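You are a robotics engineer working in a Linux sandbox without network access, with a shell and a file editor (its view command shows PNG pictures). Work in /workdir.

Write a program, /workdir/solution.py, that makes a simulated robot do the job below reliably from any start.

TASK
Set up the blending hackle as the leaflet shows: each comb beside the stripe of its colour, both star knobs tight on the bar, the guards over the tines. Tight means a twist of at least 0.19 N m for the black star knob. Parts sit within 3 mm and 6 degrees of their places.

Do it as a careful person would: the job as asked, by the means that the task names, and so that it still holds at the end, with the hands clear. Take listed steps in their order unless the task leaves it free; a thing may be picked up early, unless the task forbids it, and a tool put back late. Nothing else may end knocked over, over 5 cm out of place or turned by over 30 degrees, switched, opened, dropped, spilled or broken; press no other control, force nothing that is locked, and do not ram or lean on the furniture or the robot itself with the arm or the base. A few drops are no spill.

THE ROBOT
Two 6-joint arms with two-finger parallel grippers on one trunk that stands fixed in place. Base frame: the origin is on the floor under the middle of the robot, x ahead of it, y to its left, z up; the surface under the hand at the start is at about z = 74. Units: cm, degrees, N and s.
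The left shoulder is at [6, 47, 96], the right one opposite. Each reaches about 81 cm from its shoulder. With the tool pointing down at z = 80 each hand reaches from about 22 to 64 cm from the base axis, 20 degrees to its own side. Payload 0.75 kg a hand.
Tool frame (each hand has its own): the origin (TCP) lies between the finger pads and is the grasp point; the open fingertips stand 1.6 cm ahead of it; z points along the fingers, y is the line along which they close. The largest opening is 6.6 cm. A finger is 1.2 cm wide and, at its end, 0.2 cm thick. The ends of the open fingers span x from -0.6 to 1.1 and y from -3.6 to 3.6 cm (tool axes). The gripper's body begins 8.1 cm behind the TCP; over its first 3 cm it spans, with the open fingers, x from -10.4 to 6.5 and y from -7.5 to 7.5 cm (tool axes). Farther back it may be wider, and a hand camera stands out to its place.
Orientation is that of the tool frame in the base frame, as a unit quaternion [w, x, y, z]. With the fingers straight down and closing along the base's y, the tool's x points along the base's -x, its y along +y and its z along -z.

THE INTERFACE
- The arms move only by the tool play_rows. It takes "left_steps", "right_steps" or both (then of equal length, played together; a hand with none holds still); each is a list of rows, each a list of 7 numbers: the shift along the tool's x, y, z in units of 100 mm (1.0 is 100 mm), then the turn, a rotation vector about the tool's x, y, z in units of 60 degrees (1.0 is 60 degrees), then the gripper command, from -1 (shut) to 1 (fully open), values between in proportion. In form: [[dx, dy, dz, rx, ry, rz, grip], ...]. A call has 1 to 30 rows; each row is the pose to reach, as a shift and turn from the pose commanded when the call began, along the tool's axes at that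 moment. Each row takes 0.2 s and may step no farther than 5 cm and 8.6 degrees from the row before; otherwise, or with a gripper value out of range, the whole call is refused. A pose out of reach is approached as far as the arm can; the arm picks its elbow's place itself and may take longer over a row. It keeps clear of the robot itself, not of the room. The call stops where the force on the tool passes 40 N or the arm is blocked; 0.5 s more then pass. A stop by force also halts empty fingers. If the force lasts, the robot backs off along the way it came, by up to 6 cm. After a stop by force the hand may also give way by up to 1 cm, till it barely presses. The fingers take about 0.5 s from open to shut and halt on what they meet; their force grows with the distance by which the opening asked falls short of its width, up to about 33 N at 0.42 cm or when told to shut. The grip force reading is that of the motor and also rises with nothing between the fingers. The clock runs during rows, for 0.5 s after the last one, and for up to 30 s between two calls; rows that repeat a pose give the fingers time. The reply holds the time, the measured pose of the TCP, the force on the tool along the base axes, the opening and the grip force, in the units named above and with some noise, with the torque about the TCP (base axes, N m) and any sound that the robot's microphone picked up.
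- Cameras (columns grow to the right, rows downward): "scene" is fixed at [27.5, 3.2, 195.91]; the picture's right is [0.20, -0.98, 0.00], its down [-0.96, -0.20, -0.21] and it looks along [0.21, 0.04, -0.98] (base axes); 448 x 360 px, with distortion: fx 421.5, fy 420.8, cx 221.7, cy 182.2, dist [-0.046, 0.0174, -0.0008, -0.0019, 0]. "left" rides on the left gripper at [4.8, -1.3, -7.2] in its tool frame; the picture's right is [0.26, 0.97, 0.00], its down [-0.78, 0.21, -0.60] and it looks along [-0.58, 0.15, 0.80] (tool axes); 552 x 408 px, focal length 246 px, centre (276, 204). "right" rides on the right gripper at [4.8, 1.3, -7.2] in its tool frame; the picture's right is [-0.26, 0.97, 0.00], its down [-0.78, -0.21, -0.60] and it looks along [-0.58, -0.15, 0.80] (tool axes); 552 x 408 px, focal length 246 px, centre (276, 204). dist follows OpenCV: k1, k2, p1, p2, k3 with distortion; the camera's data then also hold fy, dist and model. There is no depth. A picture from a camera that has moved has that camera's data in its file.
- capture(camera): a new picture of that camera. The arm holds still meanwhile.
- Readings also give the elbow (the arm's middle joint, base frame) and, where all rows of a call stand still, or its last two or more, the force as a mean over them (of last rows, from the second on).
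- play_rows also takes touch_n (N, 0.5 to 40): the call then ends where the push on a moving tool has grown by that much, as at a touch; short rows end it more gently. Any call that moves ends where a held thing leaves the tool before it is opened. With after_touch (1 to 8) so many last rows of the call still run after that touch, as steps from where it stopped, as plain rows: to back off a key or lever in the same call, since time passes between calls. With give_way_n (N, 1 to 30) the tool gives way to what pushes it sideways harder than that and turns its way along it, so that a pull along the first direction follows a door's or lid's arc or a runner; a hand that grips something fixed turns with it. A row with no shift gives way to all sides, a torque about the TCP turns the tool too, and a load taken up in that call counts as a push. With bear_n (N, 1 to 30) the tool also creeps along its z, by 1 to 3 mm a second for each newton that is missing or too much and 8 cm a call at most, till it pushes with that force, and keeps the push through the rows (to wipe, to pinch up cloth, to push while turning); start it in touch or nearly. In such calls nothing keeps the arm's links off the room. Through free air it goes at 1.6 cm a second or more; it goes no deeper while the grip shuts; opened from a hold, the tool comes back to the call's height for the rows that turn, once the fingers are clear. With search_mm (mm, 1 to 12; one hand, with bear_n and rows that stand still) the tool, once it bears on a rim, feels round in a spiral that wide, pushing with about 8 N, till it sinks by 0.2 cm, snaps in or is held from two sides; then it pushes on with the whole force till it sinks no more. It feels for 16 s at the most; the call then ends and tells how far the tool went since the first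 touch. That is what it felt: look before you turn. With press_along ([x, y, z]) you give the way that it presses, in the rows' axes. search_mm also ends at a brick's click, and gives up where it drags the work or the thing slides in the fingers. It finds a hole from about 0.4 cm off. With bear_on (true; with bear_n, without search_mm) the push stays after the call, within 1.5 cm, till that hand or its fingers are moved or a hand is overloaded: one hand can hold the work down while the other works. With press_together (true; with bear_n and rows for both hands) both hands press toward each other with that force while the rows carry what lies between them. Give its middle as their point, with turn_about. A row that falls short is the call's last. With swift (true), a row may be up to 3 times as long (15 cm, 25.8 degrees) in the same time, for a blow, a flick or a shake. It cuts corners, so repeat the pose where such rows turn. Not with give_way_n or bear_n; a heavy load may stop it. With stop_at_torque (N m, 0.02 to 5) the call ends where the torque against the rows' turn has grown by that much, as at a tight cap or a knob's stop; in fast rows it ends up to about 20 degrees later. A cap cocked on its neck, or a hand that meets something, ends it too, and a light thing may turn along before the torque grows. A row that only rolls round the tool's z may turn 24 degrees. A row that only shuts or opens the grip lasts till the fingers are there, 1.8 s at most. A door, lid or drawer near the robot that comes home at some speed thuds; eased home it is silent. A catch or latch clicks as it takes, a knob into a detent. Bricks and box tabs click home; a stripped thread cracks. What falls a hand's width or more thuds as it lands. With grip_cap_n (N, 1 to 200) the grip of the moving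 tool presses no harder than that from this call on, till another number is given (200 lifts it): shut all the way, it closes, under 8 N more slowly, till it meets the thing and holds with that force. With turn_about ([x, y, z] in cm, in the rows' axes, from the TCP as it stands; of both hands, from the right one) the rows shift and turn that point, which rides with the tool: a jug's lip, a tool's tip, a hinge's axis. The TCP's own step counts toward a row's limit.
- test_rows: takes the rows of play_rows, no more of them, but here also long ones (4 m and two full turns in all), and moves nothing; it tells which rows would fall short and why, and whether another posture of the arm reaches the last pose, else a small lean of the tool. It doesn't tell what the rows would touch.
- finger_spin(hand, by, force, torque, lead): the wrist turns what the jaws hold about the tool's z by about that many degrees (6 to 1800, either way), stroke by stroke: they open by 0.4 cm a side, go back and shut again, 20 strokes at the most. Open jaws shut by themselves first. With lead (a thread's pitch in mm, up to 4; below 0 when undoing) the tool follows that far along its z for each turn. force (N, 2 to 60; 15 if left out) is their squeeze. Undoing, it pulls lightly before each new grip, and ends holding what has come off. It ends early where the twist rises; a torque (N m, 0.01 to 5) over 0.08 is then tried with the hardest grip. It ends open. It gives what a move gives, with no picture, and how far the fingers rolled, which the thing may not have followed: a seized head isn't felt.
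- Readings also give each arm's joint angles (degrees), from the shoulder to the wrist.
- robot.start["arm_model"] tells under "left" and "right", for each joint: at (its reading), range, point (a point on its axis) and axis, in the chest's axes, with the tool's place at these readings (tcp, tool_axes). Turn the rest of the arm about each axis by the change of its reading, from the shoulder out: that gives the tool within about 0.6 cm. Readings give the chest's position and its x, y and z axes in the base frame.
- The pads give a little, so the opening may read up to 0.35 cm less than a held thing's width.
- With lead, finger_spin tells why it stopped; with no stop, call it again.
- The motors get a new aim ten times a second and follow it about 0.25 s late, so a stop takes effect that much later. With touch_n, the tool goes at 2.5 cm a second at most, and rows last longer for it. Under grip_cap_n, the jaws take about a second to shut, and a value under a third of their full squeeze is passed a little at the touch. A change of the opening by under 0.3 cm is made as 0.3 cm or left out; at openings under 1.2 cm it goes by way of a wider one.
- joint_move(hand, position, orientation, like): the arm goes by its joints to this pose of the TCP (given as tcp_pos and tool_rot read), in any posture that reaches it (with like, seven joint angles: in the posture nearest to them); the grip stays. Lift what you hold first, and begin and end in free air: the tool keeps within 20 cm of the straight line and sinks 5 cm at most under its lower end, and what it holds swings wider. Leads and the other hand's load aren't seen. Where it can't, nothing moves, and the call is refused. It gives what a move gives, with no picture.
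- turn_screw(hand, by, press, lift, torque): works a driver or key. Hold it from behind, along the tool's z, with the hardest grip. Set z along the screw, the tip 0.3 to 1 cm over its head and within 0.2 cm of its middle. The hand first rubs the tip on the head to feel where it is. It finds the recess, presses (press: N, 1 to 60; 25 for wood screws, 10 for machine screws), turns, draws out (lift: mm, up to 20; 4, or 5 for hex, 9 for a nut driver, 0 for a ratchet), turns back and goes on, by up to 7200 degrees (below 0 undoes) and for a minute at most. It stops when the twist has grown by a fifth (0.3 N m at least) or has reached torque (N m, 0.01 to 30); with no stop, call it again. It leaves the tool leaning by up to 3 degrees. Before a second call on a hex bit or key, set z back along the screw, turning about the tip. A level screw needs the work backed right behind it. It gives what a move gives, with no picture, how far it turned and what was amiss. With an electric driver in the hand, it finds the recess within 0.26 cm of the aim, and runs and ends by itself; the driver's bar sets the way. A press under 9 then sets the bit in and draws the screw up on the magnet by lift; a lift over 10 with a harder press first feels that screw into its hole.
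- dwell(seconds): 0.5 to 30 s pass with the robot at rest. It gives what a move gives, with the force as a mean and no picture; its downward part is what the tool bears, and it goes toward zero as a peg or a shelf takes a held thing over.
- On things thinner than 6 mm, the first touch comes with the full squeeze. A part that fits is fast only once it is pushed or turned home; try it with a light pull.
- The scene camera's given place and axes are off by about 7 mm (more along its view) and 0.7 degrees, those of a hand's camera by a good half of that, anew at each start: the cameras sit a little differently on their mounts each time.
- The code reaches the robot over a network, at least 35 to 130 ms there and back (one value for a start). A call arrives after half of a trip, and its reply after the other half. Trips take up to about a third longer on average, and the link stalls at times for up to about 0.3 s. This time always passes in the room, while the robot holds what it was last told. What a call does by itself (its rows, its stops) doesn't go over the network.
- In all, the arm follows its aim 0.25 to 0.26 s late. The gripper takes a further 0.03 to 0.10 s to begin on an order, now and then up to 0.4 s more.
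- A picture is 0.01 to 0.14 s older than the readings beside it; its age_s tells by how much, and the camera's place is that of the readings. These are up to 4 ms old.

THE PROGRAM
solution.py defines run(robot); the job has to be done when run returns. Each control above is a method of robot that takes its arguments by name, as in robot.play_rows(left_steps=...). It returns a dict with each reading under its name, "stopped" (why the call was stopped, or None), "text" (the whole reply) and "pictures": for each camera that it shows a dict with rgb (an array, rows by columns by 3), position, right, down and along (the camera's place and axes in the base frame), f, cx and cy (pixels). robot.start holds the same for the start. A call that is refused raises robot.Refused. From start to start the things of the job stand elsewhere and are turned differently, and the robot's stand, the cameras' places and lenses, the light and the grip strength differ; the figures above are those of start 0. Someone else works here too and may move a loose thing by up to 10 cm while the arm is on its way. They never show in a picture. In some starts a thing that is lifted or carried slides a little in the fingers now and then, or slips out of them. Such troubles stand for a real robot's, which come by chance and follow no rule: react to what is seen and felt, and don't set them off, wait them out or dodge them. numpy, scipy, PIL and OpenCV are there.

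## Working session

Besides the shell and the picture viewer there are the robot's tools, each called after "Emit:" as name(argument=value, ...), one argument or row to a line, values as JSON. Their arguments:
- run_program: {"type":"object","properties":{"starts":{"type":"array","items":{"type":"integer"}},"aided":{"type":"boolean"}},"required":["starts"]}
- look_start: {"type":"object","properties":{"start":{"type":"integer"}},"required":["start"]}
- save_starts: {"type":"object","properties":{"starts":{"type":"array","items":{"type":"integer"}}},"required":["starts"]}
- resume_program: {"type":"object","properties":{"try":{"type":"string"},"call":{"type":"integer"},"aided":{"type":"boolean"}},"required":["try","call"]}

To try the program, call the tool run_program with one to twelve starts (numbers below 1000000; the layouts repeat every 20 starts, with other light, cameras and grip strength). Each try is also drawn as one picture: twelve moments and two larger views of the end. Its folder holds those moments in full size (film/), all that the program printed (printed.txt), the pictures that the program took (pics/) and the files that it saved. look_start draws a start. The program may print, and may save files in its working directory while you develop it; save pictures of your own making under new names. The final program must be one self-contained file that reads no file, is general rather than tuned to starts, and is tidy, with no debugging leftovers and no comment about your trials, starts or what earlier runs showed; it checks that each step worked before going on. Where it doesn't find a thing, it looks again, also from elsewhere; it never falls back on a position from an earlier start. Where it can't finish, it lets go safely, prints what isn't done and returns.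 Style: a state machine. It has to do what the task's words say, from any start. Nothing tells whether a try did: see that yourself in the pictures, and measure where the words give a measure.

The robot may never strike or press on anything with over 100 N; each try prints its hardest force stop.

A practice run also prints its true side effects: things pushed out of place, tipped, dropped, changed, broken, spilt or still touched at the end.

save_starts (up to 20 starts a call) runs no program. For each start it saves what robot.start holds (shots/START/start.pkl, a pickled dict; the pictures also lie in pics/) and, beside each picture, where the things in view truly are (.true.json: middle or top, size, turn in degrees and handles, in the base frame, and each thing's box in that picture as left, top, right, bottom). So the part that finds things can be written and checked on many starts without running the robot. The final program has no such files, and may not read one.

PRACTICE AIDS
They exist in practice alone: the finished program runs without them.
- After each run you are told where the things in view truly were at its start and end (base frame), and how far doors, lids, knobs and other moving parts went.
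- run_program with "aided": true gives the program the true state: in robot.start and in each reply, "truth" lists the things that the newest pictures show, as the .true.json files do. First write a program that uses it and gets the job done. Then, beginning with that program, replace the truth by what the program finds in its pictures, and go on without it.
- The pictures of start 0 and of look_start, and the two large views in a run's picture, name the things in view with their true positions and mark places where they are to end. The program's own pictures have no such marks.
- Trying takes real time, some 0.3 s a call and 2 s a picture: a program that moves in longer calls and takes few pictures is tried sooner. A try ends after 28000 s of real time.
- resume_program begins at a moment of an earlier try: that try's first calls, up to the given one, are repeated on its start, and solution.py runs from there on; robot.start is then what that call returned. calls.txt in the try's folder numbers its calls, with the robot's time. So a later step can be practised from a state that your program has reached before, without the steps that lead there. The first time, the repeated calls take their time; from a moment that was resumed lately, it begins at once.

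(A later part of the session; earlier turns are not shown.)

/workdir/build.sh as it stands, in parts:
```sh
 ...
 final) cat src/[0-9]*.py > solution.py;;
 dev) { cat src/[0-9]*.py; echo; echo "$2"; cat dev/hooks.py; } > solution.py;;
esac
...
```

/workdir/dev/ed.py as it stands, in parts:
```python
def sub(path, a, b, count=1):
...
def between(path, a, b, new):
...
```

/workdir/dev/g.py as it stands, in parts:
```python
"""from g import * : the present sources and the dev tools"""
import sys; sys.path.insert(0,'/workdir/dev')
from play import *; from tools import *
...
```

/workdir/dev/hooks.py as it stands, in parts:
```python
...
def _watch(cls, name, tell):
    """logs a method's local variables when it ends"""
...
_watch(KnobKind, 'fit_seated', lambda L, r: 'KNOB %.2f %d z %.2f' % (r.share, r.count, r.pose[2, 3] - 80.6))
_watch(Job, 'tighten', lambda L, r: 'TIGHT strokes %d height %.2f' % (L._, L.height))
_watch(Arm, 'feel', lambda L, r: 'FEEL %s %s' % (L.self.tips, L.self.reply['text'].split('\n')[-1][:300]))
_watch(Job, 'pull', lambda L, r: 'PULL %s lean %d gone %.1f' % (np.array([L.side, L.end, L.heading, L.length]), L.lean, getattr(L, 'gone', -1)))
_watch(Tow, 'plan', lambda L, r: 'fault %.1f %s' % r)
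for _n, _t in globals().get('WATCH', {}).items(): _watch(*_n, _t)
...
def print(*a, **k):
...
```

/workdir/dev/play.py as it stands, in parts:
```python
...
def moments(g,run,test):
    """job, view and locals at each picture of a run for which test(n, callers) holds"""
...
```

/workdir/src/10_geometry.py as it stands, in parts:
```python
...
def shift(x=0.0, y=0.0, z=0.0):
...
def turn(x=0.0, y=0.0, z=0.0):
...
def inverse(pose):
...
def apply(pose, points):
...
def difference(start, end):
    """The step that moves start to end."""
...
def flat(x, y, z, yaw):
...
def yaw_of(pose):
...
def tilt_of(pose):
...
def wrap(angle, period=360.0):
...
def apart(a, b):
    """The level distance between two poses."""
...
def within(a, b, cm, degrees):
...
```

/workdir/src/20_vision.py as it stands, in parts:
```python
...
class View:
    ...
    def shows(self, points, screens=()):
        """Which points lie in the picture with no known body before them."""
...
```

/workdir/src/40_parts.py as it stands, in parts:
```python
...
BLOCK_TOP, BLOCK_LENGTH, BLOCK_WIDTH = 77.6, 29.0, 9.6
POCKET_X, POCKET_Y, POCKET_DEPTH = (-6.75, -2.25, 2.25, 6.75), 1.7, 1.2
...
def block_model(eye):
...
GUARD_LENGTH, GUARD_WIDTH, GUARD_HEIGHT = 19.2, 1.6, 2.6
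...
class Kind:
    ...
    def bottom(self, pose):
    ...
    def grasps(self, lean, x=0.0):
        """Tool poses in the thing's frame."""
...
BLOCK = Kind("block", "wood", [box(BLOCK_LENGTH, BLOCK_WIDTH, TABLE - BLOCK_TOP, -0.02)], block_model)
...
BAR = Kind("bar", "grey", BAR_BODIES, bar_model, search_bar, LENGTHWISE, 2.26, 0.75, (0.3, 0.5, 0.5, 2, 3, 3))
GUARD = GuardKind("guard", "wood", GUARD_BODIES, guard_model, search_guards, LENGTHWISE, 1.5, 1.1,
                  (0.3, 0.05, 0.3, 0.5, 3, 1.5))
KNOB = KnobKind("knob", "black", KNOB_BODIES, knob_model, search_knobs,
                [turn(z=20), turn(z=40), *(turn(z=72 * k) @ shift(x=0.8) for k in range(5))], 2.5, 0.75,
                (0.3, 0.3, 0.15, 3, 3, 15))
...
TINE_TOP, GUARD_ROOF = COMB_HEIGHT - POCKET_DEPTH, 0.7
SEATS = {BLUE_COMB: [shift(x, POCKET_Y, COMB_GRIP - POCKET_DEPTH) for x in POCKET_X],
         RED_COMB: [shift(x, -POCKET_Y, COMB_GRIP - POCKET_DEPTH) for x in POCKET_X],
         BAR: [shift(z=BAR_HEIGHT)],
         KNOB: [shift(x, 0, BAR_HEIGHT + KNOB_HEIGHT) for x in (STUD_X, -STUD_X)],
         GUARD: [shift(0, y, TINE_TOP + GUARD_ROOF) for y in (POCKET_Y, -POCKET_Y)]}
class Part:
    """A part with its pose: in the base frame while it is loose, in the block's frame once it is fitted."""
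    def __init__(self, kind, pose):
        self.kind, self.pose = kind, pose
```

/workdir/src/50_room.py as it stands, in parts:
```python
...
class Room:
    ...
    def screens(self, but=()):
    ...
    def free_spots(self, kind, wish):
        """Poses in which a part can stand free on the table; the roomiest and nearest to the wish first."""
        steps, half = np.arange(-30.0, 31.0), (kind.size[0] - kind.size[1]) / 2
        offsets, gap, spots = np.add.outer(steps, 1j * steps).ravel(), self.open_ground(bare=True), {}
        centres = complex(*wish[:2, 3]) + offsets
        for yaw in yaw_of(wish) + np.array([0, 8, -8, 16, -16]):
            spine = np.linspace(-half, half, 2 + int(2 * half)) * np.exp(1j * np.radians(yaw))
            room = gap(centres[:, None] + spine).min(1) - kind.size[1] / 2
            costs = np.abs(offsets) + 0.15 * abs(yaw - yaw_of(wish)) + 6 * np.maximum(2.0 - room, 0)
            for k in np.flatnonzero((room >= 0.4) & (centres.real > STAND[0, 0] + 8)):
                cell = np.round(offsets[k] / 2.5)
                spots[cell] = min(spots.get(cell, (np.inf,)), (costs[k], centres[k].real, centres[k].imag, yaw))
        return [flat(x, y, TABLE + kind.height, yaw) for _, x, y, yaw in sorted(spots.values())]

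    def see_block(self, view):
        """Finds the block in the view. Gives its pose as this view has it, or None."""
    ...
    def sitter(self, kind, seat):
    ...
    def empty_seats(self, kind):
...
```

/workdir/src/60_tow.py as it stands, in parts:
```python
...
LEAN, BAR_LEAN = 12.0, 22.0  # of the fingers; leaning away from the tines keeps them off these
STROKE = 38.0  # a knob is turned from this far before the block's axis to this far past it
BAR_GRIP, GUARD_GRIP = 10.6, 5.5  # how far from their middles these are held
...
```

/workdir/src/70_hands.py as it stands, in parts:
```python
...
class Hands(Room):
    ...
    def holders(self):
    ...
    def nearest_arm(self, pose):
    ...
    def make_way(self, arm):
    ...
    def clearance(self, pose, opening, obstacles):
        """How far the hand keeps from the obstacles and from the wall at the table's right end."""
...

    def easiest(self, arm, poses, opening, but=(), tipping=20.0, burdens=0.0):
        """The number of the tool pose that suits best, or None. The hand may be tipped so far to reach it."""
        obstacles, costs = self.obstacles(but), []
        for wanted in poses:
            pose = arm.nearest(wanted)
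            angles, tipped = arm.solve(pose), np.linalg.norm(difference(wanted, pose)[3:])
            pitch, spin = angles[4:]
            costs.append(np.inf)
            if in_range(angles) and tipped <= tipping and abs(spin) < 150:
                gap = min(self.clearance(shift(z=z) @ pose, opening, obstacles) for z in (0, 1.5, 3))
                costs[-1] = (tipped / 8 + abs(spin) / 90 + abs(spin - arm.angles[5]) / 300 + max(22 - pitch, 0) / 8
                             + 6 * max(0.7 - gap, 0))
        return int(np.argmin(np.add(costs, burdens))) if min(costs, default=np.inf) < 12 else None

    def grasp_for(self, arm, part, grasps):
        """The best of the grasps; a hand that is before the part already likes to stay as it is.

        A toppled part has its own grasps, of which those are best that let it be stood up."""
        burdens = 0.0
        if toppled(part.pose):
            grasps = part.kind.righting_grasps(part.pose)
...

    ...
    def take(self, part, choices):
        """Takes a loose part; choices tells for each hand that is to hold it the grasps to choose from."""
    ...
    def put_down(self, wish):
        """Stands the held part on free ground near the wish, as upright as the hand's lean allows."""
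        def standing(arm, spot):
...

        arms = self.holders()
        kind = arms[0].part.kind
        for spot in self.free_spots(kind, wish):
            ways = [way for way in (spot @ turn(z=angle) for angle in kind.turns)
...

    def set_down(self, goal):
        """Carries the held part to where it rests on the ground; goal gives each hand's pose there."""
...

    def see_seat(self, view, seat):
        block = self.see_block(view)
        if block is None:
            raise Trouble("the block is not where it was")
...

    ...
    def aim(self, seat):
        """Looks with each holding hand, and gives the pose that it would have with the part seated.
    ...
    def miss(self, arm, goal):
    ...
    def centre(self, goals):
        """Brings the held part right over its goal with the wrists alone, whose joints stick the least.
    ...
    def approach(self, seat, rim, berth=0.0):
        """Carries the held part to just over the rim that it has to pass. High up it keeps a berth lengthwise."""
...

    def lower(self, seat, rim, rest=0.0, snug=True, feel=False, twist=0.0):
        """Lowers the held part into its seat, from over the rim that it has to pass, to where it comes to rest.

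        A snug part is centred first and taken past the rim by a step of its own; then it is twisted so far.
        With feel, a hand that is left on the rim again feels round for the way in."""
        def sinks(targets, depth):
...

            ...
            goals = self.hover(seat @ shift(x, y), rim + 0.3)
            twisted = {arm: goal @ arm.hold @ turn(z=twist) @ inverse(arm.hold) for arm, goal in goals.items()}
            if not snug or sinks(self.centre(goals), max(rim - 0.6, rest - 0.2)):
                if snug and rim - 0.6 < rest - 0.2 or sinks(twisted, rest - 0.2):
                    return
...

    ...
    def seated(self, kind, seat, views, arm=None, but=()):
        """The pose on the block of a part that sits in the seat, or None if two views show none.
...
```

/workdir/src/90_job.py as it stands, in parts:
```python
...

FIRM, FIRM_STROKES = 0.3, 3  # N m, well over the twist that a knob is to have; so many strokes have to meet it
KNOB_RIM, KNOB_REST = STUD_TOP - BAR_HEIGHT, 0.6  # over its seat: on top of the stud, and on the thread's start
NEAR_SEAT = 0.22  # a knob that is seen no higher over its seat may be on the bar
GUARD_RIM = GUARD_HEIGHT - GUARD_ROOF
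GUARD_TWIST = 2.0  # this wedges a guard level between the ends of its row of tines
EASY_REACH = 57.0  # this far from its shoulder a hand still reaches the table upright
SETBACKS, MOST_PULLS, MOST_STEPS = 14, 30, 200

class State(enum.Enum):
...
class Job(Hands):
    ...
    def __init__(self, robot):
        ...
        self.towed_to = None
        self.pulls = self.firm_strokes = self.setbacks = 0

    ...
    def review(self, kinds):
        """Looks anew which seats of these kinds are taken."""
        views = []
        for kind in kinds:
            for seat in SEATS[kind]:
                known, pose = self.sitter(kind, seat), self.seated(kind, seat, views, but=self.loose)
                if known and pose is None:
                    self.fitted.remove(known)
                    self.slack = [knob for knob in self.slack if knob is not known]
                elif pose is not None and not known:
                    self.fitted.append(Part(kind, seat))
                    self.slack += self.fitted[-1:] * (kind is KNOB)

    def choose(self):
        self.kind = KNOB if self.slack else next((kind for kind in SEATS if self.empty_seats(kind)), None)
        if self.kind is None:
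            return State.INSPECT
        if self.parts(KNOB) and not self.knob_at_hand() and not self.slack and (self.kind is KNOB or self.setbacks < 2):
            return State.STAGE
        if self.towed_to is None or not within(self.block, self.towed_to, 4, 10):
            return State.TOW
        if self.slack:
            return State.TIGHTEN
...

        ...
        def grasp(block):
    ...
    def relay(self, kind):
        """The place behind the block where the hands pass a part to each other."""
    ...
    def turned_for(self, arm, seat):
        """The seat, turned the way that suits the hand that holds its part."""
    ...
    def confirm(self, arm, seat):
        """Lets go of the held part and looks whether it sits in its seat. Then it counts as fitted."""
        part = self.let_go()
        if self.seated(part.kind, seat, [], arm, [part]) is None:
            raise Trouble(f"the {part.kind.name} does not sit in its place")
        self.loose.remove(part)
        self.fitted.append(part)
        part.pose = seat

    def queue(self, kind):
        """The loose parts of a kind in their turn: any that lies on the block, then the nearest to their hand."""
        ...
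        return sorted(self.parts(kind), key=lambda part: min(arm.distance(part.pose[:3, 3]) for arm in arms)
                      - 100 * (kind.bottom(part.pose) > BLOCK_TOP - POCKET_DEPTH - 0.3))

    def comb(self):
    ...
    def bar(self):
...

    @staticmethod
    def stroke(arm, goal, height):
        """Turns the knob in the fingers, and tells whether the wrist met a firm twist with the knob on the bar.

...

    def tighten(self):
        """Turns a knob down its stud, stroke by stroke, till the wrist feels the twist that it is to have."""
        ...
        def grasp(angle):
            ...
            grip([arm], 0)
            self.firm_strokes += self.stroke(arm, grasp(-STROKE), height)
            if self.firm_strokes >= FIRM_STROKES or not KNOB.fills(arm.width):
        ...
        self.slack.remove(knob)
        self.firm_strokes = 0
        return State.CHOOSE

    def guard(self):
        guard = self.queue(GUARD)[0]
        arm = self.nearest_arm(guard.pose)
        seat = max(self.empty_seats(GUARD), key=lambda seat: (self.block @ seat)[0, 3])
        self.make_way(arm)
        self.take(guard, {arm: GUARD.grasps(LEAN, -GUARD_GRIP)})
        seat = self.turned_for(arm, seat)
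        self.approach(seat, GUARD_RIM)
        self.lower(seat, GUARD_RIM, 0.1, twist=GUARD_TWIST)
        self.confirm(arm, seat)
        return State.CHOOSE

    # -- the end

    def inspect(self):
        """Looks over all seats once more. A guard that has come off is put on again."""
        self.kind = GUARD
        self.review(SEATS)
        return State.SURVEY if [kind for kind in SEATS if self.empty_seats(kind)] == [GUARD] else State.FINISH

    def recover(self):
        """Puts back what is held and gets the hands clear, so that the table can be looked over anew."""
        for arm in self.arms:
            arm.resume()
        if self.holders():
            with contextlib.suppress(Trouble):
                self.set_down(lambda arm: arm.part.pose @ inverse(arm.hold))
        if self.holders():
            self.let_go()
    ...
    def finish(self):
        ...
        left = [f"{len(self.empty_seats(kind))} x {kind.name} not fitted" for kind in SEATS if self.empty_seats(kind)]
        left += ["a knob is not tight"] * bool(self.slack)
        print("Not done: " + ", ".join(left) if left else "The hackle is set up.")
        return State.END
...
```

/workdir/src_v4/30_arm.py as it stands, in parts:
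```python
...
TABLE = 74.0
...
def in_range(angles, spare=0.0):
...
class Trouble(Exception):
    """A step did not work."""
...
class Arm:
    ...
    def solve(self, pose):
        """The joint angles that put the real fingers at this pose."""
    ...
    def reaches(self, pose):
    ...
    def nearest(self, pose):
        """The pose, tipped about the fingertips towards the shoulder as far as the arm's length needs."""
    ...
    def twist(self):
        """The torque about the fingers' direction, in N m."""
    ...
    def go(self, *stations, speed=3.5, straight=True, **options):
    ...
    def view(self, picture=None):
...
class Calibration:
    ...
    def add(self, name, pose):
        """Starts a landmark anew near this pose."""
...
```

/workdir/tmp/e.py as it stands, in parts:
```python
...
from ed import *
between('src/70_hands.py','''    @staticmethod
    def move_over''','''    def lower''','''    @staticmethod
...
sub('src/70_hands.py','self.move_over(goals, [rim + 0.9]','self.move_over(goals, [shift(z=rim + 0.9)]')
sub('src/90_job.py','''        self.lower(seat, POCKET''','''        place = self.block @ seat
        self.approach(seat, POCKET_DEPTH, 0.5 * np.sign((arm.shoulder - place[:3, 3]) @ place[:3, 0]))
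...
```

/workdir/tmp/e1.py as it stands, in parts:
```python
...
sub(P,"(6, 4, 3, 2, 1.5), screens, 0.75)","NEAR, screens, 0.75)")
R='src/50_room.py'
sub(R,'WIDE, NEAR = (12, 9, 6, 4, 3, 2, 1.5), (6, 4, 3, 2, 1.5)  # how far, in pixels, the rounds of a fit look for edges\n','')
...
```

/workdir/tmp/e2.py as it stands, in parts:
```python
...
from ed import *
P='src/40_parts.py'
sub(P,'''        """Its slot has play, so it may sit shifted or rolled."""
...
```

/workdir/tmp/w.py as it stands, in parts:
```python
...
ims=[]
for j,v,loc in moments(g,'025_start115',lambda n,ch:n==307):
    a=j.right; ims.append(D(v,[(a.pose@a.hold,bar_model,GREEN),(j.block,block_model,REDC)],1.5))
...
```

View /workdir/tmp/a.png

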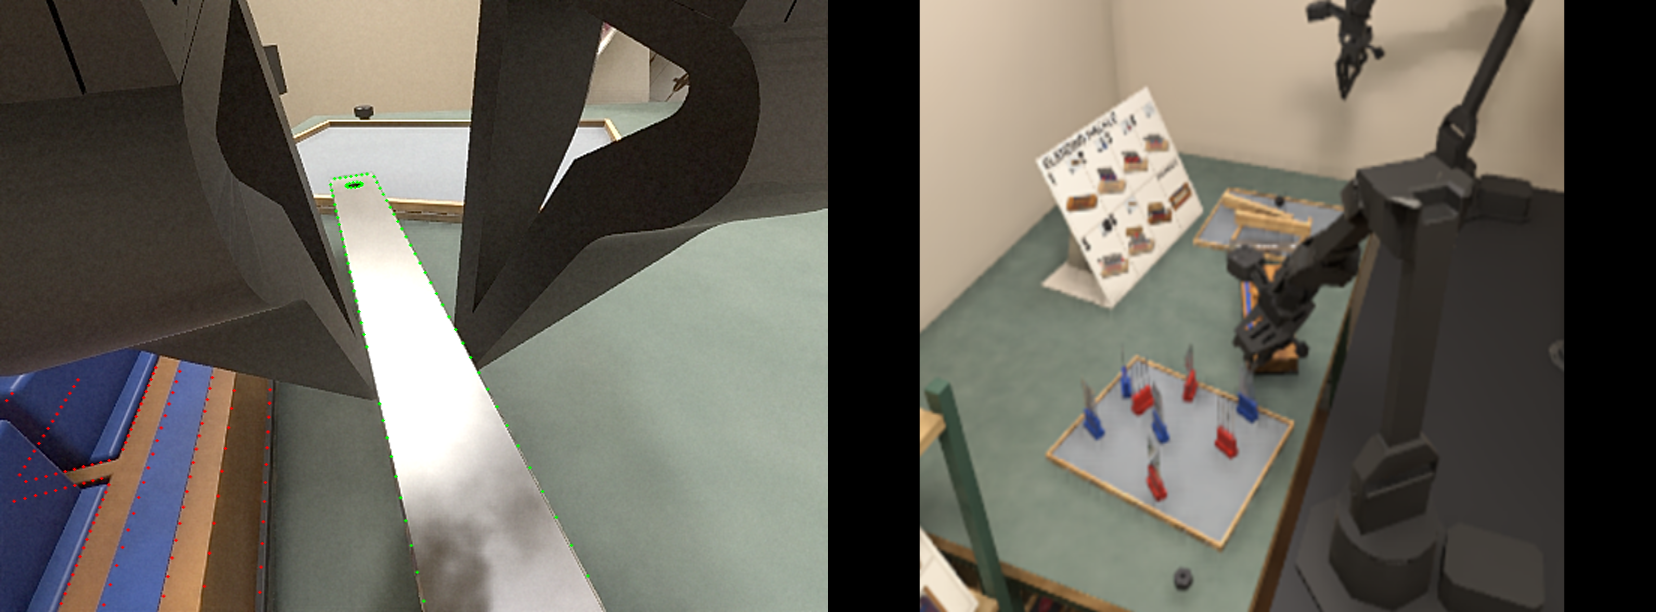

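```bash
cd /workdir && python - <<'E'
import sys; sys.path.insert(0,'dev')
from ed import *
H,J='src/70_hands.py','src/90_job.py'
between(H,'    def easiest(','    def grasp_for(','''    def strain(self, arm, wanted, opening, obstacles, tipping=20.0):
        """How ill a tool pose suits the arm among the obstacles. The hand may be tipped so far to reach it."""
        pose = arm.nearest(wanted)
        angles, tipped = arm.solve(pose), np.linalg.norm(difference(wanted, pose)[3:])
        pitch, spin = angles[4:]
        if not in_range(angles) or tipped > tipping or abs(spin) > 150:
            return np.inf
        gap = min(self.clearance(shift(z=z) @ pose, opening, obstacles) for z in (0, 1.5, 3))
        strain = (tipped / 8 + abs(spin) / 90 + abs(spin - arm.angles[5]) / 300 + max(22 - pitch, 0) / 8
                  + 6 * max(0.7 - gap, 0))
        return strain if strain < 12 else np.inf

    def easiest(self, arm, poses, opening, but=(), tipping=20.0, burdens=0.0):
        """The number of the tool pose that suits best, or None."""
        obstacles = self.obstacles(but)
        costs = np.add([self.strain(arm, pose, opening, obstacles, tipping) for pose in poses], burdens)
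        return int(costs.argmin()) if np.isfinite(costs).any() else None

''')
between(H,'        for spot in self.free_spots(kind, wish):','    def set_down(','''        obstacles, least, best = self.obstacles(), np.inf, None
        for cost, spot in self.free_spots(kind, wish):
            for way in (spot @ turn(z=angle) for angle in kind.turns if cost + 2 < least):
                if all(arm.reaches(standing(arm, way)) for arm in arms):
                    total = cost + 3 * self.strain(arms[0], standing(arms[0], way), kind.opening, obstacles)
                    if total < least:
                        least, best = total, way
        if best is None:
            raise Trouble(f"there is no room for the {kind.name}")
        self.set_down(lambda arm: standing(arm, best))

''')
sub('src/50_room.py','"""Poses in which a part can stand free on the table; the roomiest and nearest to the wish first."""','"""Costs and poses in which a part can stand free on the table; the roomiest and nearest to the wish first."""')
sub('src/50_room.py','[flat(x, y, TABLE + kind.height, yaw) for _, x, y, yaw in sorted','[(cost, flat(x, y, TABLE + kind.height, yaw)) for cost, x, y, yaw in sorted')
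sub(H,'''        block = self.see_block(view)
        if block is None:''','''        """The seat as the view has it, or as it is reckoned while known things hide the block."""
        edges = apply(self.block, block_model(apply(inverse(self.block), view.eye))[:, :3])
        block = self.see_block(view) if view.shows(edges, self.screens([BLOCK])).sum() >= 18 else self.block
        if block is None:''')
sub(H,'snug=True, feel=False, twist=0.0','snug=True, feel=False')
sub(H,'by a step of its own; then it is twisted so far.','by a step of its own.')
sub(H,'''            twisted = {arm: goal @ arm.hold @ turn(z=twist) @ inverse(arm.hold) for arm, goal in goals.items()}
''','')
sub(H,'sinks(twisted, rest - 0.2)','sinks(goals, rest - 0.2)')
sub(J,'''GUARD_RIM = GUARD_HEIGHT - GUARD_ROOF
GUARD_TWIST = 2.0  # this wedges a guard level between the ends of its row of tines
''','''GUARD_RIM, GUARD_REST = GUARD_HEIGHT - GUARD_ROOF, 0.4  # over its seat: on top of the tines, and nearly down on them
''')
sub(J,'''FIRM, FIRM_STROKES = 0.3, 3  # N m, well over the twist that a knob is to have; so many strokes have to meet it
''','''FIRM = (0.3, 0.23)  # N m, over the twist that a knob is to have: at first, and for fingers that slip before that
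FIRM_STROKES = 3  # so many strokes have to meet it
''')
sub(J,'self.pulls = self.firm_strokes = self.setbacks = 0','self.pulls = self.low_strokes = self.firm_strokes = self.setbacks = 0')
between(J,'    @staticmethod\n    def stroke','    def tighten(','''    def stroke(self, arm, goal, height):
        """Turns the knob in the fingers, and counts the stroke if the wrist met a firm twist with the knob on the bar.

        While it is high on its thread they press it down, lest it be lifted off. Only a slow stroke feels the twist."""
        low, firm = height < NEAR_SEAT, float(np.interp(self.low_strokes, (11, 16), FIRM))
        arm.go(goal, speed=1.2 if low else 3.5, free=False, push=np.array([0, 0, -4.0 * (height > 0.3)]),
               may_stop=True, stop_at_torque=firm)
        if low:
            self.low_strokes += 1
            self.firm_strokes += "torque" in (arm.reply["stopped"] or "") or arm.twist() > firm

''')
sub(J,'self.firm_strokes += self.stroke(arm, grasp(-STROKE), height)','self.stroke(arm, grasp(-STROKE), height)')
sub(J,'        self.firm_strokes = 0\n','        self.low_strokes = self.firm_strokes = 0\n')
between(J,'    def guard(self):','    # -- the end','''    def guard(self):
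        """Sets a guard on its tines. It hangs on their tips, and level only if it is let go right over them."""
        guard = self.queue(GUARD)[0]
        arm = self.nearest_arm(guard.pose)
        seat = max(self.empty_seats(GUARD), key=lambda seat: (self.block @ seat)[0, 3])
        self.make_way(arm)
        self.take(guard, {arm: GUARD.grasps(LEAN, -GUARD_GRIP)})
        seat = self.turned_for(arm, seat)
        target = shift(*guard.trim) @ seat
        self.approach(target, GUARD_RIM)
        self.lower(target, GUARD_RIM, GUARD_REST)
        for _ in range(2):
            self.centre(self.aim(target))
        self.confirm(arm, seat)
        return State.CHOOSE

    def unseat(self, guard):
        """Has a guard that hangs askew put on once more, aimed against its miss."""
        guard.tries += 1
        guard.trim = np.clip(guard.trim - 0.6 * np.array([guard.pose[0, 3], guard.pose[1, 2]]), -0.15, 0.15)
        guard.pose = self.block @ guard.pose
        self.fitted.remove(guard)
        self.loose.append(guard)

''')
sub(J,'''        if self.seated(part.kind, seat, [], arm, [part]) is None:
            raise Trouble(f"the {part.kind.name} does not sit in its place")
        self.loose.remove(part)
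        self.fitted.append(part)
        part.pose = seat
''','''        pose = self.seated(part.kind, seat, [], arm, [part])
        if pose is None:
            raise Trouble(f"the {part.kind.name} does not sit in its place")
        self.loose.remove(part)
        self.fitted.append(part)
        part.pose = pose
''')
between(J,'        views = []\n        for kind in kinds:','    def choose(','''        views = []
        for kind in kinds:
            for seat in SEATS[kind]:
                known, pose = self.sitter(kind, seat), self.seated(kind, seat, [] if kind is GUARD else views, but=self.loose)
                if known and pose is None:
                    self.fitted.remove(known)
                    self.slack = [knob for knob in self.slack if knob is not known]
                elif known and kind is GUARD:
                    known.pose = pose
                elif pose is not None and not known:
                    self.fitted.append(Part(kind, seat if kind is KNOB else pose))
                    self.slack += self.fitted[-1:] * (kind is KNOB)

    def askew(self):
        """The guards on the tines that are not well within their bounds. These widen as tries are used up."""
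        return [part for part in self.fitted if part.kind is GUARD and not within(
            shift(y=POCKET_Y * np.sign(part.pose[1, 3]), z=SEATS[GUARD][0][2, 3]) @ turn(z=180 * (part.pose[0, 0] < 0))
            @ shift(*GUARD.middle), part.pose @ shift(*GUARD.middle), *np.minimum(part.tries, 3) * np.array([0.02, 0.5]) + [0.21, 4])]

''')
sub(J,'''    def choose(self):
''','''    def choose(self):
        for guard in self.askew()[:1]:
            if guard.tries < MOST_TRIES:
                self.unseat(guard)
''')
sub(J,'SETBACKS, MOST_PULLS, MOST_STEPS = 14, 30, 200','SETBACKS, MOST_PULLS, MOST_TRIES, MOST_STEPS = 14, 30, 8, 200')
sub(J,'''        return State.SURVEY if [kind for kind in SEATS if self.empty_seats(kind)] == [GUARD] else State.FINISH
''','''        lacking = [kind for kind in SEATS if self.empty_seats(kind)]
        if lacking:
            return State.SURVEY if lacking == [GUARD] else State.FINISH
        return State.CHOOSE if any(guard.tries < MOST_TRIES for guard in self.askew()) else State.FINISH
''')
sub(J,'''A guard that has come off is put on again.''','''A guard that has come off or hangs askew is put on again.''')
sub(J,'''* bool(self.slack)
''','''* bool(self.slack) + ["a guard hangs askew"] * bool(self.askew())
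''')
sub('src/40_parts.py','''        self.kind, self.pose = kind, pose
''','''        self.kind, self.pose = kind, pose
        self.tries, self.trim = 0, np.zeros(2)  # how often it was put on anew, and how far off its seat it is aimed
''')
E
sed -n '/def askew/,/def parts/p' src/90_job.py
```

```text
    def askew(self):
        """The guards on the tines that are not well within their bounds. These widen as tries are used up."""
        return [part for part in self.fitted if part.kind is GUARD and not within(
            shift(y=POCKET_Y * np.sign(part.pose[1, 3]), z=SEATS[GUARD][0][2, 3]) @ turn(z=180 * (part.pose[0, 0] < 0))
            @ shift(*GUARD.middle), part.pose @ shift(*GUARD.middle), *np.minimum(part.tries, 3) * np.array([0.02, 0.5]) + [0.21, 4])]

    def choose(self):
        for guard in self.askew()[:1]:
            if guard.tries < MOST_TRIES:
                self.unseat(guard)
        self.kind = KNOB if self.slack else next((kind for kind in SEATS if self.empty_seats(kind)), None)
        if self.kind is None:
            return State.INSPECT
        if self.parts(KNOB) and not self.knob_at_hand() and not self.slack and (self.kind is KNOB or self.setbacks < 2):
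            return State.STAGE
        if self.towed_to is None or not within(self.block, self.towed_to, 4, 10):
            return State.TOW
        if self.slack:
            return State.TIGHTEN
        if not self.parts(self.kind):
            raise Trouble(f"no {self.kind.name} is to be seen")
        return STEPS[self.kind]

    def parts(self, kind):
```

```bash
cd /workdir && python - <<'E'
import sys; sys.path.insert(0,'dev')
from ed import *
H,J='src/70_hands.py','src/90_job.py'
between(J,'    def askew(self):','    def choose(','''    def askew(self):
        """The guards on the tines that are not well within their bounds. These widen as a guard's tries go by."""
        found = []
        for guard in (part for part in self.fitted if part.kind is GUARD):
            middle, leeway = guard.pose @ shift(*GUARD.middle), min(guard.tries, 3)
            if (min(apart(seat, middle) for seat in SEATS[GUARD]) > 0.21 + 0.02 * leeway
                    or np.hypot(tilt_of(middle), wrap(yaw_of(middle), 180)) > 4 + 0.4 * leeway):
                found.append(guard)
        return found

''')
sub(J,'''        if self.holders():
            with contextlib.suppress(Trouble):
                self.set_down(lambda arm: arm.part.pose @ inverse(arm.hold))
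''','''        for holder in self.holders()[:1]:
            part = holder.part
            with contextlib.suppress(Trouble):
                if part.on_block():
                    self.put_down(flat(self.front + 10, 35 * holder.side, TABLE + part.kind.height, yaw_of(part.pose)))
                else:
                    self.set_down(lambda arm: part.pose @ inverse(arm.hold))
''')
sub(J,'''
                      - 100 * (kind.bottom(part.pose) > BLOCK_TOP - POCKET_DEPTH - 0.3))''',''' - 100 * part.on_block())''')
open('src/40_parts.py','a').write('''
    def on_block(self):
        """Whether a loose part rests as high as it only can on the block."""
        return self.kind.bottom(self.pose) > BLOCK_TOP - POCKET_DEPTH - 0.3
''')
sub('dev/hooks.py',"'TIGHT strokes %d height %.2f' % (L._, L.height)","'TIGHT height %.2f' % L.height")
sub('dev/hooks.py',"_watch(Tow, 'plan'","_watch(Job, 'askew', lambda L, r: 'ASKEW %d %s' % (len(r), [(p.pose[:2, 3], round(float(np.degrees(p.pose[1, 2])), 1), p.tries) for p in L.self.fitted if p.kind is GUARD]) if any(p.kind is GUARD for p in L.self.fitted) else '')\n_watch(Tow, 'plan'")
E
tail -12 src/40_parts.py; ./build.sh dev "STOP = lambda j, s: j.setbacks > 7 or max(a.reply['clock'] for a in j.arms) > 2400" && python - <<'E'
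import sys; sys.path.insert(0,'/workdir/dev')
from g import *
import time
# offline check of put_down's choice at the moment of the bar relay
for j,v,loc in moments(g,'025_start115',lambda n,ch:n==305):
    j.set_down=lambda goal: print((goal(j.right)@j.right.hold)[:3,3], apply(inverse(j.block),(goal(j.right)@j.right.hold)[:3,3]))
    t=time.time(); j.put_down(j.relay(BAR)); print(time.time()-t)
for run in ['025_start111','025_start113']:
  for j,v,loc in moments(g,run,lambda n,ch:n<80 and 'take' in ch and 'sight' not in ch):
    a=v.arm; j.set_down=lambda goal: print((goal(a)@a.hold)[:3,3])
    t=time.time(); j.put_down(flat(j.front+5,0,TABLE+1.8,0)); print(a.part.kind.name,time.time()-t)
E
```

```text
class Part:
    """A part with its pose: in the base frame while it is loose, in the block's frame once it is fitted."""

    def __init__(self, kind, pose):
        self.kind, self.pose = kind, pose
        self.tries, self.trim = 0, np.zeros(2)  # how often it was put on anew, and how far off its seat it is aimed

    def on_block(self):
        """Whether a loose part rests as high as it only can on the block."""
        return self.kind.bottom(self.pose) > BLOCK_TOP - POCKET_DEPTH - 0.3
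[46.55 -1.87 75.2 ] [ 1.86 10.06 -2.4 ]
0.0539853572845459
[28.5 -8.  75.8]
knob 0.2194502353668213
[28.5 -8.  75.8]
knob 0.030212879180908203
[32.12  0.   75.8 ]
knob 0.025509119033813477
[32.12  0.   75.8 ]
knob 0.027187108993530273
```

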